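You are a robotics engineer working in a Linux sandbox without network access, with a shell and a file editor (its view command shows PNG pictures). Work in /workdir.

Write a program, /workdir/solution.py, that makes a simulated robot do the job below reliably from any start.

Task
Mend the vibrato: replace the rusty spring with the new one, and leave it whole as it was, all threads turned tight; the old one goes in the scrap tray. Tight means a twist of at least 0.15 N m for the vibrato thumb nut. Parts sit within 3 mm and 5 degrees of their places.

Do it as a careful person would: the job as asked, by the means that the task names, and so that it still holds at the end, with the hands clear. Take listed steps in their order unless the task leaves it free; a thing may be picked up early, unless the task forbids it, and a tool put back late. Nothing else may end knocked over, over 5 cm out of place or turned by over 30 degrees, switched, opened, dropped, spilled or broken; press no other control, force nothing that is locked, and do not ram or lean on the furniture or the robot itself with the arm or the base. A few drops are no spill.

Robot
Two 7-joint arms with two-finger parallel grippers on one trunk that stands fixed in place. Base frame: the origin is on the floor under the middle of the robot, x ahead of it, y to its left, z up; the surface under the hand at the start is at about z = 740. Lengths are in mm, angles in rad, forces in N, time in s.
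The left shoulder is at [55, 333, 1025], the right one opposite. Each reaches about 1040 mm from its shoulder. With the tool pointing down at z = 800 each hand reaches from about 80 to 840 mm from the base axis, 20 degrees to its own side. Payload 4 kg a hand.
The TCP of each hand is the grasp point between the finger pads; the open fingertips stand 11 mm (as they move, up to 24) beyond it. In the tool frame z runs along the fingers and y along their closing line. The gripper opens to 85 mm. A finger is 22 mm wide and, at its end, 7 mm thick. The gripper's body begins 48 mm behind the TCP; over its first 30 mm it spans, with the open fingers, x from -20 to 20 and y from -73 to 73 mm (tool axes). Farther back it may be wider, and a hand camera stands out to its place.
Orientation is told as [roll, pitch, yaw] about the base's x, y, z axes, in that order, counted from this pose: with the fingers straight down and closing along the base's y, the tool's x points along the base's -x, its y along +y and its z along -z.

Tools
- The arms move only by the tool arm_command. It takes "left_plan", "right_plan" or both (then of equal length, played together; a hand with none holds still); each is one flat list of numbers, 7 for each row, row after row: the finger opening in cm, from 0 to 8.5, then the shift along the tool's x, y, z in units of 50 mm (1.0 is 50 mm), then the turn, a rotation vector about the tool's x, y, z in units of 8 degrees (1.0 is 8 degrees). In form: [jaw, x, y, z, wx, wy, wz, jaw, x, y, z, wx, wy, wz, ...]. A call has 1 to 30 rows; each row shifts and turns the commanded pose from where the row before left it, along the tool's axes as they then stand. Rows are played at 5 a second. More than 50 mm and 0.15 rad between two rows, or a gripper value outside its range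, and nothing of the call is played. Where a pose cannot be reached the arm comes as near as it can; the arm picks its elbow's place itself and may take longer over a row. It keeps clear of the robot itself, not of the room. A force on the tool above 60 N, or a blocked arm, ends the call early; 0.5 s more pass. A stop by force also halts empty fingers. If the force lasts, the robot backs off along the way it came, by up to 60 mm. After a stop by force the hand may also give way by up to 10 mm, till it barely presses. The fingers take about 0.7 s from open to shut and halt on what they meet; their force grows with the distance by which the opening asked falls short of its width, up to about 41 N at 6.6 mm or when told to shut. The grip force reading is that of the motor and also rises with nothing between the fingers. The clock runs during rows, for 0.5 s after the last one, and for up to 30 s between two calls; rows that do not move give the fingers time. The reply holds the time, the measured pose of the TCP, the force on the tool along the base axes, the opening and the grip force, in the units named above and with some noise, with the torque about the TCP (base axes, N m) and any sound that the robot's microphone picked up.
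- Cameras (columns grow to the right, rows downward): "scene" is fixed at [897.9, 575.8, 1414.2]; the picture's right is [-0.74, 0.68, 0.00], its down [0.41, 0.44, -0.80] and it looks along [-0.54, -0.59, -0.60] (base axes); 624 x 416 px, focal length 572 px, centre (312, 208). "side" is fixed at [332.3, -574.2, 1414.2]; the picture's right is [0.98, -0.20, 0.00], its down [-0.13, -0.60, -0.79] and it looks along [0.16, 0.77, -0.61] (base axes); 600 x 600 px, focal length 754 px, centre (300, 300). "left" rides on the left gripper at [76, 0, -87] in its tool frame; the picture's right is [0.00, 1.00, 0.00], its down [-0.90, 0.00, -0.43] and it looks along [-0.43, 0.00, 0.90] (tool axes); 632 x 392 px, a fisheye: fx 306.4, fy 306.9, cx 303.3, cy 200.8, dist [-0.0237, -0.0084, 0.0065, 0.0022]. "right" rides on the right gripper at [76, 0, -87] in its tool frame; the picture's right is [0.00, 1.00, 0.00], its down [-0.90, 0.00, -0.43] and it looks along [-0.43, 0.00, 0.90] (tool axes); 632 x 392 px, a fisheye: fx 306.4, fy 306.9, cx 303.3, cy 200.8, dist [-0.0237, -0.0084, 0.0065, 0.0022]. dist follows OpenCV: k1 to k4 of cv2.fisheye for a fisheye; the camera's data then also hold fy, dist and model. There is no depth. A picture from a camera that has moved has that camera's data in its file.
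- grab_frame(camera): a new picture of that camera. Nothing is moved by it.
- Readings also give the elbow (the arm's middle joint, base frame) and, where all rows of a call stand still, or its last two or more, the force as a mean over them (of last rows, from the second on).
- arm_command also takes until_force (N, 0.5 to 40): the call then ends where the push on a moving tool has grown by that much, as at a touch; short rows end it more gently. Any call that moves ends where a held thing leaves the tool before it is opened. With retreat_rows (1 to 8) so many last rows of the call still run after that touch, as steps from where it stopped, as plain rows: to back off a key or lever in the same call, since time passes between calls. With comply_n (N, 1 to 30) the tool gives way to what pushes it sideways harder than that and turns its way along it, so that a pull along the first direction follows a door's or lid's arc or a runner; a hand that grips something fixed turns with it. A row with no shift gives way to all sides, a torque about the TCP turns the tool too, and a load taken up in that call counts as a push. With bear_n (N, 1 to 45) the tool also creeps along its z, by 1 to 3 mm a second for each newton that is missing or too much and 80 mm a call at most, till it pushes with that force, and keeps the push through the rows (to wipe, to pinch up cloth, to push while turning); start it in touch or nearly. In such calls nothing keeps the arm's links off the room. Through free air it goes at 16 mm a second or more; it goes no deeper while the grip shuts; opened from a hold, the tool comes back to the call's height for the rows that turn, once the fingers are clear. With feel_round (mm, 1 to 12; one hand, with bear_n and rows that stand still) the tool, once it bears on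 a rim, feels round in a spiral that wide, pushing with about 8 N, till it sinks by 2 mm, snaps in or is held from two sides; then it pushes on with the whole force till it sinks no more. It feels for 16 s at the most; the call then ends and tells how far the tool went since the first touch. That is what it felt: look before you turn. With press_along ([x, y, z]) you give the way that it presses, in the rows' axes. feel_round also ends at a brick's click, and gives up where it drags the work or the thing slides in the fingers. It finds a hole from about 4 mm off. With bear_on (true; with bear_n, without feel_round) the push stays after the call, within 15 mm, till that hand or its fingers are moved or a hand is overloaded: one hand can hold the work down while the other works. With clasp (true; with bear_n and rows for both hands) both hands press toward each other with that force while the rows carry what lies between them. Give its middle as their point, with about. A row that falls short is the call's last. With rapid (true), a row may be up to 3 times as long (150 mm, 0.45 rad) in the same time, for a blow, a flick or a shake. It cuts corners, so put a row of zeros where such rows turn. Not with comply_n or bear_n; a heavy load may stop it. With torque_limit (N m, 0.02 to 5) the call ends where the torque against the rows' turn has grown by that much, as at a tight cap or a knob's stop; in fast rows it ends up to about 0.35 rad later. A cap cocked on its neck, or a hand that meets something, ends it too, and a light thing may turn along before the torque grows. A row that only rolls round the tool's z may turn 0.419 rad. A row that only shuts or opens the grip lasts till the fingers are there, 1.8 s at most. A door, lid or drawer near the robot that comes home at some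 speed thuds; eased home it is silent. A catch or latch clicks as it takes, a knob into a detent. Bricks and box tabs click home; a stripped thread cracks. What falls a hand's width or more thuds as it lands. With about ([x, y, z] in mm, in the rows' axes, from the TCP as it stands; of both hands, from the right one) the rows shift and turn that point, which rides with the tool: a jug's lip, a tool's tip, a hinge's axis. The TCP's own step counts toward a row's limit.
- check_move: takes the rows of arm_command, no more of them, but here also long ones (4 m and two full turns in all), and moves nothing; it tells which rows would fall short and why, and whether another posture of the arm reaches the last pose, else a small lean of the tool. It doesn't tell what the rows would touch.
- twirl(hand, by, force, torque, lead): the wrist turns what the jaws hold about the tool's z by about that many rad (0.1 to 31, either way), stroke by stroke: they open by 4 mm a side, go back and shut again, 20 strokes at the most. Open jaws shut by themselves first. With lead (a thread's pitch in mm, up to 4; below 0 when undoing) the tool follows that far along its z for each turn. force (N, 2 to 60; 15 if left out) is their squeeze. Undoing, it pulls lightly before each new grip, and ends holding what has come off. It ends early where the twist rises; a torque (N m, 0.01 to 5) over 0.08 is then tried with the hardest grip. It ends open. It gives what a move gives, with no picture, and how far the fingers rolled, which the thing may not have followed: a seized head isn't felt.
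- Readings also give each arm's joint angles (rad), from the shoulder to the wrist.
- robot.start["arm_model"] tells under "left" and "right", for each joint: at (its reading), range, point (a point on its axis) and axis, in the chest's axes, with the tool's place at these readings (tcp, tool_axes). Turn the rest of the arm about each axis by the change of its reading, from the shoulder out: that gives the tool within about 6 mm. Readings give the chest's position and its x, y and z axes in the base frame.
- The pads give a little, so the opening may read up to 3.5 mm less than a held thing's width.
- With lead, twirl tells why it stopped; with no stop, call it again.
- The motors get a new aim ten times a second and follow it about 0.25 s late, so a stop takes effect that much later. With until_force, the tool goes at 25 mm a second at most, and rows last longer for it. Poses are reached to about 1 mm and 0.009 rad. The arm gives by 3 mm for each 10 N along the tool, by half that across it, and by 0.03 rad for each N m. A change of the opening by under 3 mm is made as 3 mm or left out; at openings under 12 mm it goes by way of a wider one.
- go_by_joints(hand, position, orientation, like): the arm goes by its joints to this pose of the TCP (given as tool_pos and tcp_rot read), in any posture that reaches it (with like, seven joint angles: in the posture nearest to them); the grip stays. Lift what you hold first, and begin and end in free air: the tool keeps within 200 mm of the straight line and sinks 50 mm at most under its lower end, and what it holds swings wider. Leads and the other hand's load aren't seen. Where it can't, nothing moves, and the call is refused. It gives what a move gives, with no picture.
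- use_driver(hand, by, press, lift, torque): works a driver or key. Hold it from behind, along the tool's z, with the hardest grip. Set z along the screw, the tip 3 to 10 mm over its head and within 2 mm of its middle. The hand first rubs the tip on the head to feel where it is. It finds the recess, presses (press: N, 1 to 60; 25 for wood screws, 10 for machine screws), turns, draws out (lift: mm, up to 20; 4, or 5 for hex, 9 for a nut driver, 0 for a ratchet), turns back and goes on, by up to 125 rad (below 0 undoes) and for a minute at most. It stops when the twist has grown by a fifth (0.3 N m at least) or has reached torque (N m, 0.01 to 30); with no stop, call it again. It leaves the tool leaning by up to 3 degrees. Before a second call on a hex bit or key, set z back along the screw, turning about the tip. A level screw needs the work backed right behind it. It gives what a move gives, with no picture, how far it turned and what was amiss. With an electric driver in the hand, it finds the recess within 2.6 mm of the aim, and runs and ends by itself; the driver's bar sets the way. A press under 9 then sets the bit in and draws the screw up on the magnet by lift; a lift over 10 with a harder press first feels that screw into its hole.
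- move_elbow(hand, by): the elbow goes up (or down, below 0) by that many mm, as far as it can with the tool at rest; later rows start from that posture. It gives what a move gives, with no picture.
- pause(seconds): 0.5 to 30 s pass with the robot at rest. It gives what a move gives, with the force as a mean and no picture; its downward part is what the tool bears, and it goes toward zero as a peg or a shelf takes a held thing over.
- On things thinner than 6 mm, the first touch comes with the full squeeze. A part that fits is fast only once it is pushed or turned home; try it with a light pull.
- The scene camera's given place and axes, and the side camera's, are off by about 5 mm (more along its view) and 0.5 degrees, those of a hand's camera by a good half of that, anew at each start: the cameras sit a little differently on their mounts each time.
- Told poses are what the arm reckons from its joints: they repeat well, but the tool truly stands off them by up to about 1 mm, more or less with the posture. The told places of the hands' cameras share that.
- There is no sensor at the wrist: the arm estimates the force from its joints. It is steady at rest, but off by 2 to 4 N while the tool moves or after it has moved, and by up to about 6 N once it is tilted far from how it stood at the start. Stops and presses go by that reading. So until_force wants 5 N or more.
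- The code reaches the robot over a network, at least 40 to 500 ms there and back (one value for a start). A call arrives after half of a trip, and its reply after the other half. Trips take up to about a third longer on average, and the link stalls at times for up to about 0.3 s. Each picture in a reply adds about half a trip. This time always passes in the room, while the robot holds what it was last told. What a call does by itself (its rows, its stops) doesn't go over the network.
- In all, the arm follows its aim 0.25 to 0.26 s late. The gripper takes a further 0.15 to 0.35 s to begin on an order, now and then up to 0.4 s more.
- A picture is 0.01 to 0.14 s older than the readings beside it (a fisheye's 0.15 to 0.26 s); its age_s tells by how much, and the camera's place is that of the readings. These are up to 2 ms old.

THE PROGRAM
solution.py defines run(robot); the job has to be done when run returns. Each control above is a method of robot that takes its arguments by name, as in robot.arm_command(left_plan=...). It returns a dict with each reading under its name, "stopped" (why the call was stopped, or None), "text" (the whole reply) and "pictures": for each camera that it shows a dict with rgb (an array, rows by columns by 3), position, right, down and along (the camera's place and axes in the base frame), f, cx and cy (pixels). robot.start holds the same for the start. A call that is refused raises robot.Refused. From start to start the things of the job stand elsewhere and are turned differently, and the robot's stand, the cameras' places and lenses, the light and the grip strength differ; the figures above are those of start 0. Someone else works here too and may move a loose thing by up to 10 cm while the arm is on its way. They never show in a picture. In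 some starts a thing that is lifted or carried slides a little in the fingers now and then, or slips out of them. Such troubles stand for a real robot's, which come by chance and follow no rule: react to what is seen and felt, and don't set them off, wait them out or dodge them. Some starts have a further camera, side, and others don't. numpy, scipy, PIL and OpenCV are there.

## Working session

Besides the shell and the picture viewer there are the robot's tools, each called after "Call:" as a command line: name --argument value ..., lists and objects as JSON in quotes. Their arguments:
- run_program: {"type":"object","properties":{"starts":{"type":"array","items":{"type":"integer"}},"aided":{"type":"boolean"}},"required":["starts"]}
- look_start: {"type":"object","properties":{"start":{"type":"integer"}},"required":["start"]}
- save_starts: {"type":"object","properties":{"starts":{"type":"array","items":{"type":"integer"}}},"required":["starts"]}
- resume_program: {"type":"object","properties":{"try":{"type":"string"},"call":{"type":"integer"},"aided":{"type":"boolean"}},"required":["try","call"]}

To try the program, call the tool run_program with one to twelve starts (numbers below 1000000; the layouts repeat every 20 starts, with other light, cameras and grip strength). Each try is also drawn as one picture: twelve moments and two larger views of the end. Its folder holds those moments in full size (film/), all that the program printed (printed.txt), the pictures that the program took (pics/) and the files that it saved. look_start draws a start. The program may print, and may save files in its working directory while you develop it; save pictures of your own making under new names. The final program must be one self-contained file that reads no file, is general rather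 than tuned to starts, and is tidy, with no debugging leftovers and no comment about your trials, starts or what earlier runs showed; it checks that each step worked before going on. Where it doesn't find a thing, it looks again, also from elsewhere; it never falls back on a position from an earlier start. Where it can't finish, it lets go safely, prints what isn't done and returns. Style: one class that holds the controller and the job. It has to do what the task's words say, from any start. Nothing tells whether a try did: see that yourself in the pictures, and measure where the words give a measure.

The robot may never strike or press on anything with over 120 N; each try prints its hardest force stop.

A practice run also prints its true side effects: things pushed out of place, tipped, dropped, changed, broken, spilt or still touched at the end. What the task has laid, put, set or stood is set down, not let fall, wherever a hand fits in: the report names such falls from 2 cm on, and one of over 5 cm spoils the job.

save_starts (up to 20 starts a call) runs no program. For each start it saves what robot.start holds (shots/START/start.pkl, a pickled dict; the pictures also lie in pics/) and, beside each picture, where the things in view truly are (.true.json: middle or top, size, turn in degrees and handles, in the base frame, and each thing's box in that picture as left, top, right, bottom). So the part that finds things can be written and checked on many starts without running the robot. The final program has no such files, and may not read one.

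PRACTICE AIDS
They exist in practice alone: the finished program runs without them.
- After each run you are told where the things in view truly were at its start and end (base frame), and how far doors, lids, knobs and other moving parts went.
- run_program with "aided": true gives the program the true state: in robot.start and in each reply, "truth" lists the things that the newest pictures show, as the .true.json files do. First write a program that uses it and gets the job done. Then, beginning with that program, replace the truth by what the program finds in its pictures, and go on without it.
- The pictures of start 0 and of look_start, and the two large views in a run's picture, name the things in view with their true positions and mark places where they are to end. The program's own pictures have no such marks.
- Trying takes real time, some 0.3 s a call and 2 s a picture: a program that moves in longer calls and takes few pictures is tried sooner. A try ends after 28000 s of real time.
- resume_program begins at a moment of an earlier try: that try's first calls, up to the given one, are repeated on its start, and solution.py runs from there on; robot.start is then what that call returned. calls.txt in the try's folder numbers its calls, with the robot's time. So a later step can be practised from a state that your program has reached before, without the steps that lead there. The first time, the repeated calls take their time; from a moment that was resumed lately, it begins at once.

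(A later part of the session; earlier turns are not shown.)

```bash
cd /workdir/dev; sed -n 110,592p sol.py
```

```text
    _, holes, stats, _ = cv2.connectedComponentsWithStats((clean < 50).astype(np.uint8), connectivity=4)
    clean[(holes > 0) & (stats[holes, cv2.CC_STAT_AREA] < 2000)] = 100
    return np.where(np.isnan(image), np.nan, cv2.morphologyEx(clean, cv2.MORPH_OPEN, large))


def finger_reach(jaw):
    """How far the fingertips stand beyond the TCP at this opening."""
    return 57.15 * np.sqrt(1 - (0.656 - (85 - jaw) / 114.3) ** 2) - 33.1


def finger_points(jaw, side):
    tip, face = -finger_reach(jaw), jaw / 2
    profile = [(11, face, tip), (11, face + 7, tip), (11, face, tip + 16), (11, face + 13, tip + 16),
               (11, face, tip + 34), (11, face + 14, tip + 34), (14, face + 32, tip + 42),
               (20, min(face + 38, 73), tip + 56), (20, 70, 66), (20, 8, 45)]
    return np.array([(k * half, side * y, z) for half, y, z in profile for k in (-1, 0, 1)])


def hand_points(jaw):
    """Points on the fingers, the camera and the wrist."""
    body = [(-63, 15, 89), (-89, 15, 77), (-100, 15, 102), (66, 20, 77), (38, 30, 62), (-38, 30, 62), (-78, 48, 147)]
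    body += [(x, 35, z) for x in (-45, 45) for z in (120, 200, 280, 350)]
    body = [(x, k * y, z) for x, y, z in body for k in (-1, 0, 1)]
    return np.vstack([finger_points(jaw, -1), finger_points(jaw, 1), body])


# ------------------------------------------------- the things, by their size

TABLE_Z = 740.0
BOARD_HEIGHT = 13.0
STUD_TOP = 81.0
PITCH_OF_THREAD = 1.0
TRAY_FLOOR, TRAY_RIM = 4.0, 26.0

# Convex pieces, each with the picture feature that is high inside it.
SLOTS = [slab(-65, y, 12.9, 4.8, 4.7, (36,)) for y in (-46, -26, -6)]
VIBRATO = [(slab(5, -26, 99.9, 59.9, 1, (4, 28.6)), "warm"), (slab(-12.9, -26, 75.2, 44.2, 13, (36,)), "bright"),
           *[(slot, "dark") for slot in SLOTS]]
NUT_IN_PLACE = [(slab(0, 0, 11, 11, 11, (83, 84)), "cool")]
# Boxes: x, y, half length, half width, top. Parts can lie on the first two.
VIBRATO_BOXES = [(5, -26, 100, 60, 30), (-13, -26, 75, 44, 36), (-33, -34, 10, 32, 55), (50, -28, 10, 38, 55),
                 (-34, 1, 8, 8, 76), (0, 0, 4, 4, STUD_TOP)]
REST_BOXES = [(165, 0, 40, 36, 100), (330, 0, 150, 75, 260)]
TRAY_WALLS = [(k * 52, 0, 3, 43, TRAY_RIM) for k in (-1, 1)] + [(0, k * 40, 55, 3, TRAY_RIM) for k in (-1, 1)]

NUT, HANDLE, CAP, OLD, NEW, TRAY = "thumb nut", "handle", "spring cap", "rusty spring", "new spring", "scrap tray"
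# width: between the fingers; level: of its underside when on the stud; grip: where it is held, along its own x.
THINGS = {
    NUT: SimpleNamespace(pieces=[cylinder(11, 11)], colour="pale grey", width=21.5, height=12, level=74, grip=0),
    CAP: SimpleNamespace(pieces=[cylinder(14, 5.5)], colour="dark grey", width=28, height=6, level=62, grip=0),
    OLD: SimpleNamespace(pieces=[cylinder(12, 26)], colour="rust", width=24, height=26, level=36, grip=0),
    NEW: SimpleNamespace(pieces=[cylinder(12, 26)], colour="grey", width=24, height=26, level=36, grip=0),
    HANDLE: SimpleNamespace(pieces=[slab(-21, 1, 20.5, 9, 7, (-3, 3)), cylinder(12, 6), slab(73, 0, 64, 8, 7, (-3, 3))],
                            colour="brass", width=15, height=6, level=68, grip=35),
    TRAY: SimpleNamespace(pieces=[slab(0, 0, 55, 42.5, 7, (-13, 13))], colour="red", height=26, grip=0),
}
# Where parts are best laid aside, in the vibrato's frame.
BERTHS = {HANDLE: (70, 98), NUT: (-58, 85), CAP: (-125, 20)}
HANDLE_FACE = arcs(3, (128, 0, 9, -114, 114), (0, 0, 12, 36, 127), (-34, 2, 7.5, 92, 268), (0, 0, 12, 228, 324))

# ------------------------------------------------------------------ the robot

TOOL_AXES = np.diag([-1.0, 1.0, -1.0])
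WRIST = (0, 0, 310)
NEAREST, REACH = 190.0, 722.0
# Where each hand waits: position, yaw and the arm's joint angles.
STANDBY = {"left": ([400, 430, 1100], QUARTER, [-1.2, 0.7, -1.6, 1.6, 0.6, 1.6, 1.2]),
           "right": ([400, -200, 1100], 0.0, [-0.1, 0.25, -0.6, 1.5, 0.15, 1.5, 2.6])}
REST_PITCH = np.radians(65)
MAX_TILT = np.radians(45)
SAG = np.radians(14)
STROKE = 3 * QUARTER
TOUCH = 6.0
TWIST = 0.25

CELL = 2.0
GRID = np.stack(np.meshgrid(np.arange(100, 900, CELL), np.arange(-600, 600, CELL)), axis=-1)


class VibratoMender:
    """InterruptedError means that a step has to be taken again, RuntimeError that the job cannot go on."""

    def __init__(self, robot):
        self.robot = robot
        self.reading = dict(robot.start)
        self.aim = {hand: self.measured(hand) for hand in ("left", "right")}
        self.jaw = {hand: min(self.reading[hand + "_grip_width"], 85.0) for hand in self.aim}
        self.shoulder = np.add(self.reading["chest position"], robot.start["arm_model"]["right"]["point"][1])
        self.mount = np.zeros(6)        # how the right camera truly sits: shift and turn in its own axes
        self.site = None                # the vibrato's pose
        self.board = None               # the work board as a box
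        self.rest = None                # the vibrato's pose that the left hand has been set for
        self.stack = [OLD, CAP, HANDLE, NUT]
        self.loose = {}                 # where things lie, or have a place kept for them
        self.held = None
        self.failures = []              # where the part that is sought was not found after all
        self.nut_axis = None            # which way the top of a lying nut points, if known
        self.nut_rise = 0.0             # how far the nut has been turned up its thread
        self.bare_mat = np.zeros(GRID.shape[:2], bool)
        self.low_ground = np.zeros(GRID.shape[:2], bool)
        self.wall_distance = np.full(GRID.shape[:2], 1000.0)

    # ------------------------------------------------------------- moving

    def measured(self, hand="right"):
        return np.array([*self.reading[hand + "_tool_pos"], *self.reading[hand + "_tcp_rot"][::-1]], float)

    def wrist_angle(self, goal):
        """The right wrist's last joint, with the elbow straight up, after turning straight to the goal's yaw."""
        now, then = (pose[YAW] + np.pi - np.arctan2(*(to_base(pose, WRIST) - self.shoulder)[1::-1])
                     for pose in (self.aim["right"], goal))
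        joint = self.reading["right_joint angles"][6]
        return joint + wrap(now - joint) + then - now

    def unwound(self, goal):
        """The same pose, with the whole turns in its yaw that keep the right wrist within its range."""
        angle = self.wrist_angle(goal)
        return goal + (0, 0, 0, wrap(angle) - angle, 0, 0)

    def stretch(self, pose):
        return np.linalg.norm(to_base(pose, WRIST) - self.shoulder)

    def reachable(self, goal):
        return self.stretch(goal) < REACH and abs(wrap(self.wrist_angle(goal))) < 2.85 - abs(goal[PITCH])

    def rows(self, start, goal, jaw, step):
        way = goal - start
        length = np.linalg.norm(way[:3])
        only_rolls = length < 3 and np.abs([*start[PITCH:], *goal[PITCH:]]).max() < 1e-6
        count = max(1, int(np.ceil(max(length / step, np.linalg.norm(way[3:]) / (0.4 if only_rolls else 0.14)))))
        frames = [axes(start + way * i / count) @ TOOL_AXES for i in range(count + 1)]
        return [[jaw / 10, *(way[:3] @ a / count / 50), *(Rotation.from_matrix(a.T @ b).as_rotvec() / np.radians(8))]
                for a, b in zip(frames, frames[1:])]

    def move(self, goal=None, jaw=None, hand="right", step=45.0, wait=0, loaded=False, via=(), **options):
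        """Go straight to a pose. Tells whether the hand got there without a stop."""
        start = self.aim[hand]
        goal = start if goal is None else np.array(goal, float)
        self.jaw[hand] = self.jaw[hand] if jaw is None else jaw
        path = [start, *via] + [goal] * (1 + wait)
        rows = [row for a, b in zip(path, path[1:]) for row in self.rows(a, b, self.jaw[hand], step)]
        for first in range(0, len(rows), 30):
            plan = [float(value) for row in rows[first:first + 30] for value in row]
            self.reading.update(self.robot.arm_command(**{hand + "_plan": plan}, **options))
            stopped, short = self.reading["stopped"], "out of reach" in self.reading["text"]
            if stopped or short:
                break
        here = self.measured(hand)
        here[YAW] = goal[YAW] + wrap(here[YAW] - goal[YAW])
        way, error = goal - start, here - goal
        if stopped and not short and "row's line" in stopped and np.abs(way[3:]).max() < 0.02:
            self.aim[hand] = start + way * ((here - start)[:3] @ way[:3]) / max(way[:3] @ way[:3], 1e-9)
        elif stopped or short:
            self.aim[hand] = here
        elif loaded:
            self.aim[hand] = goal
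        else:
            slack = np.array([0.6, 0.6, 0.6, 0.012, 0.012, 0.012])
            self.aim[hand] = goal + error - np.clip(error, -slack, slack)
        self.check_still_held()
        return not (stopped or short)

    def check_still_held(self):
        """Notice a part that has slipped out. Over the stud it has most likely fallen onto it."""
        if self.held and self.reading["right_grip_width"] < self.held.width - 3.5:
            name, pose = self.held.name, self.held_pose(self.measured())
            self.held = self.nut_axis = None
            if name not in self.stack and apart(pose, self.site) < 5:
                self.stack.append(name)
                self.nut_rise = STUD_TOP - THINGS[NUT].level
            elif name not in self.stack:
                self.loose[name] = pose
            self.move(jaw=self.jaw["right"] + 16, wait=5)
            raise InterruptedError(f"the {name} slipped out of the fingers")

    def lower(self, goal, step=1.5, expected=None):
        """Sink until something is touched, and give the height of the touch, or None if the goal is reached.

        The force reading wanders, so a touch counts only where it was expected or when it is felt twice.
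        """
        last = None
        for _ in range(8):
            unstopped = self.move(goal, step=step, until_force=TOUCH, loaded=True)
            height = self.measured()[Z]
            if unstopped:
                return height if height > goal[Z] + 2 else None
            if (expected is not None and height < expected + 1.2) or (last is not None and last - height < 0.8):
                break
            last, step = height, 1.0
        return height

    def route(self, start, goal, jaw):
        """The turning points of a way that clears everything: straight, or round a corner if that is much lower."""
        body, boxes = self.right_hand_points(jaw), self.obstacles()
        corners = [(goal[X], start[Y]), (start[X], goal[Y]), (min(start[X], goal[X]) - 80, start[Y])]
        routes = []
        for corner in [[]] + [[np.r_[place, start[Z:]]] for place in corners]:
            route = np.array([start, *corner, goal])
            route[:, Z] = 0.0
            path = [pose for a, b in zip(route, route[1:])
                    for pose in np.linspace(a, b, 2 + int(apart(a, b) / 6 + np.abs(b - a)[3:].sum() / 0.06))]
            route[:, Z] = max(self.headroom(to_base(pose, body), boxes) for pose in path)
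            route[[0, -1], Z] = np.maximum(route[0, Z], (start[Z], goal[Z]))
            too_far = max(0.0, max(self.stretch(pose) for pose in route) - REACH - 10)
            routes.append((route[:, Z].sum() / len(route) + 30 * len(corner) + 20 * too_far, route))
            if routes[0][0] < max(start[Z], goal[Z]) + 30:
                break
        return min(routes, key=lambda option: option[0])[1]

    def travel(self, goal, jaw=None):
        """Bring the right hand to a pose: up, across and down. A wrist that has flipped over is righted first."""
        if self.reading["right_joint angles"][5] < 0 and not self.held:
            self.rise()
            self.stand_by("right", self.jaw["right"])
        here, goal = self.aim["right"], self.unwound(goal)
        jaw = self.jaw["right"] if jaw is None else jaw
        step = 25.0 if self.held else 45.0
        if apart(here, goal) > 3 or np.abs(goal - here)[3:].max() > 0.05:
            first, *others = self.route(here, goal, max(jaw, self.jaw["right"]))
            if first[Z] > here[Z] + 1:
                self.move_fully(first, step=step)
            for pose in others:
                if np.abs(pose - goal).max() > 1:
                    self.move_fully(pose, jaw, step=step)
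        self.move_fully(self.unwound(goal), jaw, step=step, wait=1)

    def move_fully(self, goal, jaw=None, hand="right", **options):
        if not self.move(goal, jaw, hand, **options):
            raise InterruptedError(f"the {hand} hand did not get where it was sent")

    def rise(self):
        self.move(raised(self.aim["right"], max(0, self.site[Z] + 190 - self.aim["right"][Z])))

    def stand_by(self, hand, jaw):
        """Bring an arm into a posture that leaves its joints room for the work."""
        position, yaw, posture = STANDBY[hand]
        for shift in ((0, 0, 0), (-50, 0, 60), (40, 0, 80)):
            place = np.add(position, shift).tolist()
            self.move(make_pose(place, self.aim[hand][YAW]), jaw, hand)
            try:
                self.reading.update(self.robot.go_by_joints(hand=hand, position=place, orientation=[0, 0, yaw],
                                                            like=posture))
            except self.robot.Refused:
                continue
            self.aim[hand] = self.measured(hand)
            return

    # ------------------------------------------------------ what stands where

    def on_stud(self, name):
        return raised(self.site, THINGS[name].level + THINGS[name].height / 2)

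    def where(self, name):
        return self.on_stud(name) if name in self.stack else self.loose.get(name)

    def held_pose(self, hand):
        return shifted(hand, *self.held.offset, yaw=self.held.yaw, pitch=self.held.pitch)

    def right_hand_points(self, jaw):
        points = hand_points(jaw)
        if self.held:
            points = np.vstack([points, to_base(self.held_pose(np.zeros(6)), self.body(self.held.name))])
        return points

    @staticmethod
    def body(name):
        points = np.vstack(THINGS[name].pieces)[::2]
        spine = [(x, y, -3) for x in range(-20, 125, 8) for y in (-8, 8)] if name == HANDLE else [(0, 0, 0)]
        return np.vstack([points, spine])

    @staticmethod
    def boxes(pose, sizes):
        """Rows of x, y, yaw, half length, half width and top in the base frame."""
        return [(*to_base(pose, (x, y, 0))[:2], pose[YAW], a, b, pose[Z] + top) for x, y, a, b, top in sizes]

    @staticmethod
    def distances(points, boxes):
        """Level distance from each point to each box, below zero inside it."""
        x, y, yaw, a, b, _ = np.transpose(boxes)
        dx, dy = points[:, :1] - x, points[:, 1:2] - y
        along = np.abs(dx * np.cos(yaw) + dy * np.sin(yaw)) - a
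        across = np.abs(dy * np.cos(yaw) - dx * np.sin(yaw)) - b
        return np.hypot(np.maximum(along, 0), np.maximum(across, 0)) + np.minimum(np.maximum(along, across), 0)

    def floors(self, with_things=True):
        floors = [(0, 0, 0, 1e4, 1e4, self.site[Z] - BOARD_HEIGHT), self.board]
        if with_things:
            floors += self.boxes(self.site, VIBRATO_BOXES[:2])
            if TRAY in self.loose:
                floors += self.boxes(raised(self.loose[TRAY], -TRAY_RIM / 2), [(0, 0, 52, 40, TRAY_FLOOR)])
        return np.array(floors)

    def support(self, position, with_things=True):
        """The height of what a thing with its middle here rests on; so near an edge it can only be on top."""
        floors = self.floors(with_things)
        return floors[self.distances(position[None], floors)[0] < 6, 5].max()

    def obstacles(self, but=None, margin=0.0):
        boxes = [*self.floors(), *self.boxes(self.site, VIBRATO_BOXES[2:])]
        if self.rest is not None:
            boxes += self.boxes(self.rest, REST_BOXES)
        for name in {*self.stack, *self.loose} - {but}:
            pose = self.where(name)
            if name == TRAY:
                boxes += self.boxes(raised(pose, -TRAY_RIM / 2), TRAY_WALLS)
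            else:
                boxes += self.boxes_round(name, pose, margin if name in self.loose else 0)
        return np.array(boxes)

    def boxes_round(self, name, pose, margin=0.0):
        level, sizes = make_pose(pose[:3], pose[YAW]), []
        for piece in THINGS[name].pieces:
            points = to_own(level, to_base(pose, piece))
            low, high = points.min(axis=0), points.max(axis=0)
            sizes.append((*(low + high)[:2] / 2, *((high - low)[:2] / 2 + margin), high[Z]))
        return self.boxes(level, sizes)

    def distance_map(self, boxes):
        return self.distances(GRID.reshape(-1, 2), boxes).min(axis=1).reshape(GRID.shape[:2])

    @staticmethod
    def cells(points):
        index = np.round((points[:, :2] - GRID[0, 0]) / CELL).astype(int)
        return tuple(np.clip(index[:, ::-1], 0, np.subtract(GRID.shape[:2], 1)).T)

    def gap(self, points, boxes):
        """Least level distance from the points to whatever stands higher than they do."""
        to_boxes = np.where(points[:, 2:] < boxes[:, 5], self.distances(points, boxes), np.inf)
        height = points[:, Z] - self.site[Z] + BOARD_HEIGHT
        to_leaflet = np.where(height < 275, self.wall_distance[self.cells(points)] + height / 3, np.inf)
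        return min(to_boxes.min(), to_leaflet.min())

    def headroom(self, points, boxes):
        """How far the points have to be raised to pass over all that is known, and over any loose thing."""
        tops = np.where(self.distances(points, boxes) < 4, boxes[:, 5], self.site[Z] + 30).max(axis=1)
        leaflet = self.site[Z] - BOARD_HEIGHT + np.minimum(3 * (4 - self.wall_distance[self.cells(points)]), 275)
        return (np.maximum(tops, leaflet) + 6 - points[:, Z]).max()

    # ------------------------------------------------------------- seeing

    def project(self, view, points, mount=None):
        mount = view.mount if mount is None else mount
        seen = ((points - view.eye) @ view.axes - mount[:3]) @ Rotation.from_rotvec(mount[3:]).as_matrix()
        radius = np.hypot(seen[..., 0], seen[..., 1]) + 1e-9
        angle = np.minimum(np.arctan2(radius, seen[..., 2]), 1.5)
        bent = angle * np.polyval([*view.bend[::-1], 1.0], angle ** 2) / radius
        return seen[..., :2] * bent[..., None] * view.focal + view.centre

    def covered(self, view, bodies, grow=0):
        """The pixels behind these convex bodies."""
        mask = np.zeros(view.light.shape, np.uint8)
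        for points in bodies:
            edge = outline(points, np.zeros(6), view.eye)[0] if points[:, Z].max() < view.eye[Z] - 40 else points
            cv2.fillConvexPoly(mask, cv2.convexHull(np.round(self.project(view, edge)).astype(np.int32)), 1)
        return cv2.dilate(mask, np.ones((2 * grow + 1, 2 * grow + 1), np.uint8)) > 0

    def make_view(self, picture, hand="right"):
        red, green, blue = cv2.split(cv2.GaussianBlur(picture["rgb"].astype(np.float32), (0, 0), 0.7))
        light = red + green + blue + 30
        view = SimpleNamespace(
            eye=np.array(picture["position"]), axes=np.column_stack([picture[k] for k in ("right", "down", "along")]),
            focal=np.array([picture["f"], picture["fy"]]), centre=np.array([picture["cx"], picture["cy"]]),
            bend=picture["dist"], mount=self.mount if hand == "right" else np.zeros(6), light=light)
        other = "left" if hand == "right" else "right"
        bodies = [to_base(self.measured(hand), finger_points(self.reading[hand + "_grip_width"], k)) for k in (-1, 1)]
        bodies.append(to_base(self.measured(hand), slab(0, 0, 24, 40, 2, (44, 60))))
        others = to_base(self.measured(other), hand_points(self.jaw[other]))
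        others = others[(others - view.eye) @ view.axes[:, 2] > 20]
        rows, columns = np.indices(light.shape)
        view.hidden = (self.covered(view, bodies + ([others] if len(others) > 3 else []), grow=4)
                       | (np.hypot(columns - view.centre[0], rows - view.centre[1]) > 1.04 * view.focal[0]))

        warmth, redness = (red - blue) / light, (red - green) / light
        mat = ramp(warmth, -0.035, -0.07)
        table = ramp((green - (red + blue) / 2) / light, 0.012, 0.028) * ramp(redness, -0.01, -0.032)
        thing = (1 - mat) * (1 - table)
        no_glare = ramp(red / (cv2.dilate(red, np.ones((13, 13), np.uint8)) + 1), 0.6, 0.85)
        sample = mat >= min(0.9, mat.max())
        view.mat_light = np.median(light[sample])
        shade = light / view.mat_light
        pale = ramp(shade, 0.85, 1.1)
        no_shadow = np.maximum(pale, ramp(warmth - np.median(warmth[sample]), 0.075, 0.1))
        grey = 100 * thing * no_shadow * ramp(warmth + 0.04 * ramp(shade, 1.3, 1.6), 0.10, 0.07)
        view.features = {
            "warm": red - blue, "cool": blue - red, "bright": green, "dark": -green,
            "mat": 100 * mat, "table": 100 * table,
            "grey": grey, "dark grey": grey * ramp(shade, 1.7, 1.3),
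            "pale grey": grey if self.held else grey * pale * ramp(warmth, 0.06, 0.04),
            "brass": 100 * thing * ramp(redness, 0.125, 0.085) * ramp(red / view.mat_light, 0.2, 0.3)
                     * np.maximum(ramp(warmth, 0.05, 0.11), ramp(red / view.mat_light, 0.36, 0.48) * no_glare),
            "rust": 100 * ramp(warmth, 0.06, 0.14) * ramp(blue / view.mat_light, 0.34, 0.26)
                    * ramp(green - blue - 0.1 * ramp(shade, 0.5, 0.8) * (red - blue)
                           - 0.05 * (red - blue), -1, 5),
            "red": 100 * ramp(redness, 0.16, 0.22)}
        for image in view.features.values():
            image[view.hidden] = np.nan
        return view

    def look(self):
        self.reading.update(self.robot.grab_frame(camera="right"))
        view = self.make_view(self.reading["pictures"]["right"])
        self.check_still_held()
        if self.board is not None and not self.held:
            self.map_ground(view)
        return view

    def plan_view(self, view, image, height, every=1):
        """The image as it falls on the level plane at this height."""
        grid = GRID[::every, ::every]
        pixels = self.project(view, np.dstack([grid, np.full(grid.shape[:2], height)])).astype(np.float32)
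        return cv2.remap(image, pixels[..., 0], pixels[..., 1], cv2.INTER_LINEAR, borderValue=np.nan)

    def map_ground(self, view):
        """Note where the mat is bare, and where the leaflet or something unseen may stand."""
        mat = self.plan_view(view, view.features["mat"], self.site[Z])
        table = self.plan_view(view, view.features["table"], self.site[Z] - BOARD_HEIGHT)
        steep = np.linalg.norm(GRID - view.eye[:2], axis=-1) < view.eye[Z] - self.site[Z]
        self.bare_mat = np.where(steep & np.isfinite(mat), mat > 50, self.bare_mat | (mat > 50) & ~self.low_ground)
        self.low_ground |= (mat > 50) | (table > 50)
        tall = ~self.low_ground & (GRID[..., X] > self.site[X]) & (self.distance_map([self.board]) > 0)
        core = cv2.distanceTransform(tall.astype(np.uint8), cv2.DIST_L2, 5) > 25
        tall = (tall & (cv2.distanceTransform((~core).astype(np.uint8), cv2.DIST_L2, 5) < 36)).astype(np.uint8)
        self.wall_distance = CELL * (cv2.distanceTransform(1 - tall, cv2.DIST_L2, 5)
                                     - cv2.distanceTransform(tall, cv2.DIST_L2, 5))

    def fit(self, model, pose, views, free, reaches=(8, 5, 3, 3), calibrate=False):
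        """Move a model until its outline lies on the pictures' edges. Gives the pose and the share of edges met."""
        free = [*free, *(range(6, 12) if calibrate else ()), 12]
        spread = np.array([15, 15, 15, 0.4, 0.4, 0.4, 4, 4, 4, 0.01, 0.01, 0.01, 0.4])[free]
        for reach in reaches:
            marks, in_sight = [], 0
            for view, (points, feature) in product(views, model):
                middle, behind, ahead = outline(points, pose, view.eye)
                pixels = self.project(view, to_base(pose, middle))
                along = self.project(view, to_base(pose, ahead)) - self.project(view, to_base(pose, behind))
                normals = along[:, ::-1] * (-1, 1) / (np.linalg.norm(along, axis=1, keepdims=True) + 1e-9)
                offsets, found, seen = edge_offsets(view.features[feature], pixels, normals, reach)
                near = view.focal[0] / np.linalg.norm(to_base(pose, points.mean(axis=0)) - view.eye)
                marks.append((view, middle[found], (pixels + normals * offsets[:, None])[found], normals[found], near))
                in_sight += seen.sum()
            if sum(len(mark[1]) for mark in marks) < 8:
                return pose, 0.0

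            def misses(change):
                moved, blur = shifted(pose, *change[:6]), np.clip(change[12], -1.5, 1.5)
                return np.concatenate([((self.project(v, to_base(moved, p), v.mount + change[6:12]) - e) * n).sum(axis=1)
                                       for v, p, e, n, _ in marks]) + blur

            change = np.zeros(13)
            miss = misses(change)
            slope = np.column_stack([(misses(1e-3 * np.eye(13)[i]) - miss) / 1e-3 for i in free])
            pull = np.r_[np.zeros(6), self.mount, 0][free]
            for _ in range(6):
                weight = 1 / (1 + ((miss + slope @ change[free]) / (reach / 5)) ** 2)
                change[free] = -np.linalg.solve(slope.T @ (slope * weight[:, None]) + np.diag(spread ** -2.0),
                                                slope.T @ (miss * weight) + pull / spread ** 2)
            miss = misses(change)
            pose = shifted(pose, *change[:6])
            self.mount += change[6:12]
        allowed = np.concatenate([np.full(len(mark[1]), max(1.1, 0.9 * mark[4])) for mark in marks])
        return pose, float((np.abs(miss) < allowed).sum() / max(in_sight, 14))

    # ------------------------------------------------- finding the vibrato

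    def match(self, views, level, layers, boxes, pattern, allowed=True):
        """The level pose at which a pattern is best met, and how well.

        Each layer is a feature and its height. From the distances to the boxes, the pattern tells for each
        layer where the feature should be high and where low.
        """
        images = [sum(np.nan_to_num(self.plan_view(view, view.features[feature], level + height, 2) / 50 - 1)
                      for view in views) / len(views) for feature, height in layers]
        span = np.arange(-45, 46) * 2 * CELL
        around = np.stack(np.meshgrid(span, span), axis=-1).reshape(-1, 2)
        matches = []
        for yaw in np.radians(np.arange(0, 360, 3)):
            masks = pattern(*self.distances(around, self.boxes(make_pose((0, 0, 0), yaw), boxes)).T)
            kernels = [(high / high.sum() - low / low.sum()).reshape(len(span), -1) for high, low in masks]
            score = allowed * sum(cv2.filter2D(image, -1, kernel.astype(np.float32), borderType=cv2.BORDER_CONSTANT)
                                  for image, kernel in zip(images, kernels)).ravel()
            matches.append((make_pose((*GRID[::2, ::2].reshape(-1, 2)[score.argmax()], level), yaw), score.max()))
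        return max(matches, key=lambda match: match[1])
```

```bash
cd /workdir/dev; sed -n 689,1072p sol.py
```

```text
    # ------------------------------------------------ finding loose things

    def model(self, name, view):
        """The thing's shape, with a feature made for it in this view: its colour, less what only looks like it."""
        image = view.features[THINGS[name].colour].copy()
        fixed = [to_base(self.site, slab(x, y, a - 3, b, 1, (top - 14, top))) for x, y, a, b, top in VIBRATO_BOXES[2:]]
        fixed += [to_base(self.on_stud(other), piece) for other in self.stack if other != HANDLE
                  for piece in THINGS[other].pieces]
        if name == HANDLE:
            image[self.covered(view, fixed + [to_base(self.site, slab(-12.9, -26, 76, 45, 13, (30, 36)))], 2)] = np.nan
        elif "grey" in THINGS[name].colour:
            brass = [to_base(self.site, VIBRATO[0][0])]
            if self.where(HANDLE) is not None:
                brass += [to_base(self.where(HANDLE), piece) for piece in THINGS[HANDLE].pieces]
            image[self.covered(view, brass, grow=3) & (view.light > 1.75 * view.mat_light)] = 0
            image[self.covered(view, fixed, grow=1)] = np.nan
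        view.features[name] = image if name == HANDLE else solid(image)
        return [(HANDLE_FACE if name == HANDLE else THINGS[name].pieces[0], name)]

    def resting(self, name, seen, view, yaw, pitch):
        """The pose of a thing that rests on something and whose middle lies on the ray to the seen point."""
        half = THINGS[name].width / 2 if pitch else THINGS[name].height / 2
        for floor in np.unique(self.floors(name != TRAY)[:, 5])[::-1]:
            position = view.eye + (seen - view.eye) * (floor + half - view.eye[Z]) / (seen[Z] - view.eye[Z])
            if self.support(position, name != TRAY) >= floor:
                break
        return make_pose(position, yaw, pitch)

    def detect(self, name, view):
        """All that may be this thing in the view, as (pose, share of its outline that is met), the best first."""
        thing, model = THINGS[name], self.model(name, view)
        height = self.site[Z] + thing.height / 2
        mask = (self.plan_view(view, view.features[name], height) > 50).astype(np.uint8)
        mask = cv2.morphologyEx(mask, cv2.MORPH_OPEN, np.ones({OLD: (5, 5), NEW: (5, 5), CAP: (1, 1)}.get(name, (3, 3))))
        near_ground = cv2.dilate(self.low_ground.astype(np.uint8), np.ones((21, 21), np.uint8)) > 0
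        area = {HANDLE: 2900, TRAY: 9300}.get(name) or np.pi * thing.width ** 2 / 4
        diagonal = np.linalg.norm(np.ptp(np.vstack(thing.pieces), axis=0)[[X, Z]])
        taken = self.covered(view, [to_base(self.site, slot) for slot in SLOTS]
                             + [to_base(self.loose[other], piece) for other in self.loose.keys() - {name, TRAY}
                                for piece in THINGS[other].pieces])
        found = []
        for contour in cv2.findContours(mask, cv2.RETR_EXTERNAL, cv2.CHAIN_APPROX_NONE)[0]:
            points = GRID[contour[:, 0, 1], contour[:, 0, 0]].astype(np.float32)
            centre, size, angle = cv2.minAreaRect(points)
            seen = np.array([*centre, height])
            cell = self.cells(seen[None])
            on_board = self.distances(seen[None], [self.board])[0, 0] < 20
            if not 0.2 * area < cv2.contourArea(points) + 2 * len(points) < 5 * area or max(size) > 2 * diagonal:
                continue
            if not (on_board or near_ground[cell][0]) or self.wall_distance[cell][0] < 0 or seen[X] < NEAREST:
                continue
            yaw = np.radians(angle) + (QUARTER if size[1] > size[0] else 0)
            if name == HANDLE:
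                starts = [shifted(self.resting(name, seen, view, yaw + turn, 0), -48) for turn in (0, np.pi)]
            elif name == TRAY:
                starts = [self.resting(name, seen, view, yaw + turn, 0) for turn in (0, QUARTER)]
            else:
                starts = [self.resting(name, seen, view, 0, 0)]
                starts += [self.resting(name, seen, view, k * np.pi / 6, QUARTER) for k in range(6)]
            fits = [self.fit_resting(name, model, start, view, (14, 8, 5, 3, 3)) for start in starts]
            pose, share = max(fits, key=lambda fit: fit[1] + (self.coils_agree(fit[0], view) if name in (OLD, NEW)
                                                              else -0.08 * fit[0][PITCH]))
            shape = self.covered(view, [to_base(pose, piece) for piece in thing.pieces])
            if share > 0.4 and view.hidden[shape].mean() < 0.25 and taken[shape].mean() < 0.55:
                found.append((pose, share))
        return sorted(found, key=lambda fit: -fit[1])

    def coils_agree(self, pose, view):
        """How much the stripes in the picture speak for a spring that lies so, rather than for one that stands."""
        if pose[PITCH] == 0:
            return 0.0
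        span = np.arange(-9, 9.1, 0.5)
        patch = np.dstack([*np.meshgrid(span, span), np.full((len(span), len(span)), 9)])
        pixels = self.project(view, to_base(make_pose(pose[:3], pose[YAW]), patch)).astype(np.float32)
        across, along = np.square(np.gradient(cv2.remap(view.light, *cv2.split(pixels), cv2.INTER_LINEAR))).sum(axis=(1, 2))
        return (along - across) / (along + across + 1) - 0.4

    def fit_resting(self, name, model, pose, view, reaches=(8, 5, 3, 3), free=(X, Y)):
        """Fit a thing that keeps its height and its lean."""
        (points, feature), = model
        lying = abs(np.sin(pose[PITCH])) > 0.9
        lean = 0.0 if name == HANDLE else pose[PITCH]
        # Polished flanks mirror the ground and do not show.
        points = to_base(make_pose((0, 0, 0), 0, lean), points * ((0.73, 0.73, 1) if name == NEW and lying else 1))
        if name == NUT and lying:
            points = slab(0, 0, 5.4, 10, 3, (6.0,))
        elif name in (NUT, CAP) and not lying:
            points[:, Z] = np.maximum(points[:, Z], points[:, Z].max() - 2)
        if Y in free and (name in (HANDLE, TRAY) or lying):
            free += (YAW,)
        level, share = self.fit([(points, feature)], shifted(pose, pitch=-lean), [view], free, reaches)
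        bodies = [to_base(level, piece) for piece in (THINGS[name].pieces if name == HANDLE else [points])]
        inside, rim, around = (self.covered(view, bodies, grow) & np.isfinite(view.features[name]) for grow in (0, 3, 6))
        inside, around = (view.features[name][mask].sum() / (mask.sum() + 10) for mask in (inside, around & ~rim))
        contrast = inside - 1.5 * around if name in (NUT, CAP) else inside
        return shifted(level, pitch=lean), share * ramp(contrast, 40, 70)

    def handle_on_vibrato(self):
        """Find a handle that lies or leans on the vibrato by what sticks out beyond the plate. None if there is none."""
        def pattern(bar):
            return [(bar < 0, (bar > 3) & (bar < 13))]

        views = [self.look_at(shifted(self.site, x, y), self.site[YAW] + turn, 190)
                 for x, y, turn in ((0, 30, -QUARTER), (-60, -26, 0), (0, -80, QUARTER))]
        model = [self.model(HANDLE, view) for view in views][0]
        near = self.distance_map(self.boxes(self.site, VIBRATO_BOXES[:1]))[::2, ::2].ravel() < 60
        fits = []
        for height in (5, 20, 35, 50, 65):
            rough, _ = self.match(views, self.site[Z] + height, [(HANDLE, 3)], [(0, 0, 89, 8, 0)], pattern, near)
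            for turn, pitch in product((0, np.pi), (-0.22, 0, 0.22)):
                start = shifted(shifted(rough, yaw=turn, pitch=pitch), -48)
                pose, share = self.fit(model, start, views, (X, Y, Z, YAW, PITCH), (14, 10, 6, 4, 3))
                bodies = [to_base(pose, piece) for piece in THINGS[HANDLE].pieces]
                inside = [view.features[HANDLE][self.covered(view, bodies)] for view in views]
                fill = min(np.nansum(pixels) / (np.isfinite(pixels).sum() + 50) for pixels in inside)
                fits.append((pose, share * ramp(fill, 40, 85) - 0.1 * self.failures_at(pose)))
        pose, score = max(fits, key=lambda fit: fit[1])
        return pose if score > 0.4 else None

    def look_at(self, spot, yaw, height, beyond=30):
        """Bring the camera over a spot, and so the hand beyond it, as far as the arm reaches, and take a picture."""
        for back, turn in product((0, 30, 60, 100, 150), (0, QUARTER, -QUARTER, np.pi)):
            hand = shifted(make_pose((*spot[:2], self.site[Z] + height), yaw + turn), beyond)
            toward = self.shoulder[:2] - hand[:2]
            hand[:2] += back * toward / np.linalg.norm(toward)
            if self.reachable(hand) and self.gap(to_base(hand, hand_points(60)), self.obstacles()) > 8:
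                self.travel(hand, None if self.held else 60)
                break
        return self.look()

    def failures_at(self, pose):
        return sum(apart(pose, place) < 8 for place in self.failures)

    def find(self, name):
        """Look for a loose thing: where it was seen last, from several sides, and then all over the table."""
        last = self.loose.get(name, self.site)
        yaw = last[YAW] if name == HANDLE else self.aim["right"][YAW]
        middle = shifted(last, THINGS[name].grip)
        close = 185 if name == TRAY else 125
        lookouts = [(middle, yaw, close), (middle, yaw + QUARTER, 190), (middle, yaw - QUARTER, 190)]
        lookouts += [(shifted(self.site, x, y), self.site[YAW] + turn, 200) for turn in (0, QUARTER, -QUARTER)
                     for x, y in ((-150, 60), (-150, -140), (30, -140), (60, 90), (-330, 0))]
        checked = []
        for count, (spot, yaw, height) in enumerate(lookouts):
            if name == HANDLE and count == 1:
                pose = self.handle_on_vibrato()
                if pose is not None:
                    self.loose[name] = pose
                    return pose
            for closer in range(3):
                view = self.look_at(spot, yaw, height, 60 if height == close and name not in (HANDLE, TRAY) else 30)
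                found = [(share - 0.3 * self.failures_at(pose), pose) for pose, share in self.detect(name, view)
                         if sum(apart(pose, other) < 10 for _, other in checked) < 2]
                if not found:
                    break
                score, pose = max(found, key=lambda fit: fit[0] - apart(fit[1], spot) / 600)
                middle = shifted(pose, THINGS[name].grip)
                if closer > 0 or height == close and apart(middle, spot) < 25:
                    score *= apart(middle, view.eye) < 0.8 * (view.eye[Z] - pose[Z])
                    checked.append((score, self.which_side_up(pose, view) if name == NUT else pose))
                    if score > 0.6:
                        self.loose[name] = checked[-1][1]
                        return self.loose[name]
                spot, yaw, height = middle, (pose[YAW] if name == HANDLE else yaw + QUARTER * (height == close)), close
        if not any(score > 0 for score, _ in checked):
            raise RuntimeError(f"the {name} is nowhere to be seen")
        self.loose[name] = max(checked, key=lambda fit: fit[0])[1]
        return self.loose[name]

    def which_side_up(self, pose, view):
        """A standing nut that shows its hole is upside down."""
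        if pose[PITCH] == 0:
            hole, face = (np.round(self.project(view, to_base(pose, slab(0, 0, r, r, r, (6,))))).astype(int)
                          for r in (1.5, 7))
            hole, face = (np.median(view.light[np.clip(p[:, 1], 0, len(view.light) - 1), p[:, 0]]) for p in (hole, face))
            if hole < 0.7 * face:
                return make_pose(pose[:3], pose[YAW], np.pi)
        return pose

    # ------------------------------------------------- picking and placing

    def grasp_pose(self, name, pose, yaw, tilt, room):
        """The hand's pose for a grasp whose lowest finger corner stays within this much under the part's middle."""
        sine, cosine = abs(np.sin(tilt)), np.cos(tilt)
        depth = np.clip((room - 11 * sine) / cosine, min(1, room), 4)
        aside = max(0.0, 11 - (room - depth * cosine) / sine) * np.sign(tilt) if sine > 0.05 else 0.0
        at = make_pose(to_base(pose, (THINGS[name].grip, 0, 0)), yaw, tilt)
        return shifted(at, -aside, 0, finger_reach(THINGS[name].width) - depth)

    def ways_to_hold(self, name, pose):
        """Yaws of the hand that suit the part as it lies, each with the part's pitch and yaw as the hand sees them."""
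        if name == HANDLE:
            return [(pose[YAW] + turn, pose[PITCH], turn) for turn in (0.0, np.pi)]
        if abs(np.sin(pose[PITCH])) < 0.1:
            return [(self.site[YAW] + k * np.pi / 12, pose[PITCH], 0.0) for k in range(24)]
        ways = [(pose[YAW] + turn, wrap(pose[PITCH] * np.cos(turn), np.pi), 0.0) for turn in (0, np.pi)]
        ways = [(yaw, abs(pitch) if abs(pitch) > 1.2 else pitch, 0.0) for yaw, pitch, _ in ways]
        if name == NUT and self.nut_axis is not None:
            ways = [(yaw, pitch * np.sign(self.nut_axis @ (np.cos(yaw), np.sin(yaw), 0)), 0.0) for yaw, pitch, _ in ways]
        return ways + [(pose[YAW] + turn, pose[PITCH], -turn) for turn in (QUARTER, -QUARTER)]

    def plan_grasp(self, name, pose):
        """The grasp with room for the fingers that leaves the part most nearly upright in the hand."""
        thing, boxes = THINGS[name], self.obstacles(but=name)
        middle, upright = to_base(pose, (thing.grip, 0, 0)), abs(np.sin(pose[PITCH])) < 0.5
        half = thing.height / 2 if upright and name != HANDLE else thing.width / 2
        room = max(min(middle[Z] - self.support(middle), half) - 1, 2.0)
        depths = {room, 2.0} if name == HANDLE else {room, 1.0, min(room, 3 - thing.height / 4)}
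        plans = []
        for yaw, pitch, turn in self.ways_to_hold(name, pose):
            width = thing.height if abs(np.sin(turn)) > 0.5 else thing.width
            tilts = {0.0} if turn else {0.0, np.clip(pitch, -0.4, MAX_TILT), 0.4}
            asides = (0, 15, 30, -12) if name == HANDLE else (0, 4, -4)
            for tilt, depth, spare, aside in product(tilts, depths, (14, 8), asides):
                hand = shifted(self.grasp_pose(name, pose, yaw, tilt, depth), aside)
                if not self.reachable(hand) or not (upright or depth > 0):
                    continue
                gap = min(self.gap(to_base(raised(hand, lift), hand_points(width + spare)), boxes) for lift in (0, 20))
                lean = 0.0 if name == OLD and not tilt else abs(wrap(pitch - tilt)) + abs(turn)
                cost = (12 * lean + 4 * (lean > 0.05) - min(gap, 6) + (room - depth) / 4 + (14 - spare) / 3
                        + 6 * bool(aside) + 0.6 * abs(self.unwound(hand)[YAW] - self.aim["right"][YAW]))
                if gap > 1:
                    plans.append(SimpleNamespace(cost=cost, hand=hand, jaw=width + spare, width=width,
                                                 yaw=turn, pitch=wrap(pitch - tilt)))
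        for plan in sorted(plans, key=lambda plan: plan.cost)[:12]:
            if plan.hand[PITCH] == 0 or self.arm_can_reach(plan.hand):
                return plan
        self.failures.append(pose)
        raise InterruptedError(f"there is no room to grasp the {name}")

    def arm_can_reach(self, goal):
        start, goal = self.aim["right"], self.unwound(goal)
        over = make_pose((*goal[:2], max(start[Z], goal[Z] + 80)), goal[YAW], goal[PITCH])
        rows = self.rows(start, over, self.jaw["right"], 45)
        if len(rows) > 25:
            way = over - start
            frames = [start + way * i / 25 for i in range(26)]
            rows = [[self.jaw["right"] / 10, *((b - a)[:3] @ axes(a) @ TOOL_AXES / 50),
                     *(Rotation.from_matrix((axes(a) @ TOOL_AXES).T @ axes(b) @ TOOL_AXES).as_rotvec() / np.radians(8))]
                    for a, b in zip(frames, frames[1:])]
        rows += self.rows(over, goal, self.jaw["right"], 45)[:5]
        reply = self.robot.check_move(right_plan=[float(value) for row in rows for value in row])
        return "short" not in reply["text"]

    def close_on(self, name, pose, width=None, yaw=0.0, pitch=0.0):
        """Shut the fingers on a part that is believed to have this pose. Tells whether they found it."""
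        width = THINGS[name].width if width is None else width
        self.move(jaw=width - 8, loaded=True)
        if abs(self.reading["right_grip_width"] - width) > 2.5:
            self.move(jaw=width + 16, loaded=True)
            return False
        offset = to_own(self.measured(), pose[:3]) * (1, 0, 1)
        self.held = SimpleNamespace(name=name, width=width, offset=offset, yaw=yaw, pitch=pitch)
        self.loose.pop(name, None)
        return True

    def let_go(self):
        name, pose = self.held.name, self.held_pose(self.measured())
        jaw, self.held = self.held.width + 13, None
        self.move(jaw=jaw, loaded=True, wait=1)
        return name, pose

    def pick_up(self, name):
        """One try at a loose part: find it, look again from close by, grasp it and lift it. Gives its old pose."""
        pose = self.find(name)
        plan = self.plan_grasp(name, pose)
        self.travel(raised(plan.hand, THINGS[name].height / 2 + 22), plan.jaw)
        view = self.look()
        near, share = self.fit_resting(name, self.model(name, view), pose, view)
        if share < 0.45 or apart(near, pose) > 5:
            self.failures.append(pose)
            if self.failures_at(pose) < 2:
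                raise InterruptedError(f"the {name} is not where it was a moment ago")
            near = pose
        hand = self.unwound(plan.hand)
        hand[:2] += (shifted(near, THINGS[name].grip) - shifted(pose, THINGS[name].grip))[:2]
        hand[YAW] += wrap(near[YAW] - pose[YAW])
        self.move_fully(raised(hand, THINGS[name].height / 2 + 10))
        touch = self.lower(hand, step=2.5, expected=hand[Z] + 0.5)
        if (touch is not None and touch > hand[Z] + 3) or not self.close_on(name, near, plan.width, plan.yaw, plan.pitch):
            self.move(raised(self.aim["right"], 40))
            self.failures.append(pose)
            raise InterruptedError(f"the fingers missed the {name}")
        self.failures = []
        self.bare_mat |= (self.distance_map(self.boxes_round(name, near)) < 6) & (self.distance_map([self.board]) < -6)
        self.move_fully(raised(self.aim["right"], 12), step=6)
        return near

    def fetch(self, name):
        """Take a loose part so that it sits upright in the hand, standing it up first if need be."""
        for _ in range(6):
            on_the_ground = self.pick_up(name)[Z] < self.site[Z] + THINGS[name].width
            if name == OLD or (on_the_ground and abs(self.held.pitch) < 0.12 and not self.held.yaw):
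                return
            self.park()
        raise RuntimeError(f"the {name} would not stand up")

    def free_spot(self, margin):
        """A pose of the hand at which its part rests on bare mat, as nearly upright as the wrist allows."""
        held, here = self.held, self.aim["right"]
        goal = 0.0 if abs(held.pitch) < 1.2 else np.copysign(QUARTER, held.pitch)
        tilt = 0.0 if abs(held.pitch) < 0.12 or held.yaw else np.clip(goal - held.pitch, -MAX_TILT, MAX_TILT)
        part = to_base(make_pose(held.offset, held.yaw, held.pitch), self.body(held.name))
        fingers, boxes = hand_points(held.width + 14), self.obstacles(margin=margin)
        room = CELL * cv2.distanceTransform(self.bare_mat.astype(np.uint8), cv2.DIST_L2, 5)
        roomy = room[::4, ::4] > 22
        spots, berth = GRID[::4, ::4][roomy], shifted(self.site, *BERTHS[held.name]) if held.name in BERTHS else here
        costs = np.linalg.norm(spots - berth[:2], axis=1) - 3 * np.minimum(room[::4, ::4][roomy], 40)
        options = []
        for yaw in self.site[YAW] + QUARTER * np.arange(4):
            level = make_pose((0, 0, 0), yaw, tilt)
            lowest = min(to_base(level, part)[:, Z].min(), to_base(level, fingers)[:, Z].min())
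            shift = to_base(level, held.offset + (THINGS[held.name].grip * np.cos(held.yaw), 0, 0))
            spin = abs(self.unwound(make_pose(here[:3], yaw, tilt))[YAW] - here[YAW]) / 4
            spin += 2 * abs(wrap(yaw + held.yaw - self.site[YAW])) if held.name == HANDLE else 0
            options += [(cost + 40 * spin, make_pose((*(spot - shift[:2]), self.site[Z] - lowest), yaw, tilt))
                        for spot, cost in zip(spots, costs)]
        asked = 0
        for _, hand in sorted(options, key=lambda option: option[0]):
            if room[self.cells(to_base(hand, part))].min() < 10 or not self.reachable(raised(hand, 90)):
                continue
            if self.gap(to_base(raised(hand, 1.5), np.vstack([fingers, part])), boxes) < 7:
                continue
            asked += 1
            if not tilt or (asked % 15 == 1 and self.arm_can_reach(hand)):
                return hand
        return None

    def set_down(self, hand):
        """Lower the held part until it touches, near this pose of the hand, and let go."""
        self.travel(raised(hand, 20 if self.held.name == HANDLE else 12))
        hand = self.unwound(hand)
        touch = self.lower(raised(hand, -18), step=2, expected=hand[Z] + 0.5)
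        if touch is None or touch > hand[Z] + (16 if self.held.name == HANDLE else 9):
            self.move(raised(hand, 40))
            self.bare_mat[np.linalg.norm(GRID - hand[:2], axis=-1) < 30] = False
            raise InterruptedError("there is something in the way")
        name, pose = self.let_go()
        self.loose[name] = pose
        self.nut_axis = axes(pose)[:, 2] if name == NUT and abs(pose[PITCH]) > 1.2 else None
        self.move_fully(raised(self.aim["right"], 35))

    def park(self):
        for margin in (22, 8):
            hand = self.free_spot(margin)
            if hand is not None:
                return self.set_down(hand)
        raise RuntimeError(f"there is no free place for the {self.held.name}")

    def scrap(self):
        """Set the rusty spring down in the middle of the tray."""
        tray = self.find(TRAY)
        part = to_base(self.held_pose(np.zeros(6)), self.body(OLD))
        hands = []
        for yaw in tray[YAW] + QUARTER * np.arange(4):
            level = make_pose((0, 0, 0), yaw, self.aim["right"][PITCH])
            hand = make_pose(tray[:3] - to_base(level, self.held.offset), yaw, level[PITCH])
            hand[Z] = tray[Z] - TRAY_RIM / 2 + TRAY_FLOOR - to_base(level, part)[:, Z].min()
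            gap = self.gap(to_base(raised(hand, 1), hand_points(38)), self.obstacles())
            if self.reachable(raised(hand, 40)):
                hands.append((min(gap, 8) - abs(self.unwound(hand)[YAW] - self.aim["right"][YAW]), hand))
        if not hands:
            raise RuntimeError("the tray is out of reach")
        hand = max(hands, key=lambda option: option[0])[1]
        self.travel(raised(hand, TRAY_RIM + 5))
        view = self.look()
        near, share = self.fit_resting(TRAY, self.model(TRAY, view), tray, view)
        if share < 0.45 or apart(near, tray) > 6:
            raise InterruptedError("the tray is not where it was a moment ago")
        self.set_down(hand)
        self.check_scrapped()

    def check_scrapped(self):
        tray, spring = self.find(TRAY), None
        view = self.look()
        for pose, _ in self.detect(OLD, view):
            if (np.abs(to_own(tray, pose[:3]))[:2] < (45, 33)).all():
                spring = self.loose[OLD] = pose
        if spring is None and (np.abs(to_own(tray, self.find(OLD)[:3]))[:2] > (45, 33)).any():
            raise InterruptedError("the rusty spring is not in the tray")

    # ------------------------------------------------------- the left hand

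    def left_hand_away(self):
```

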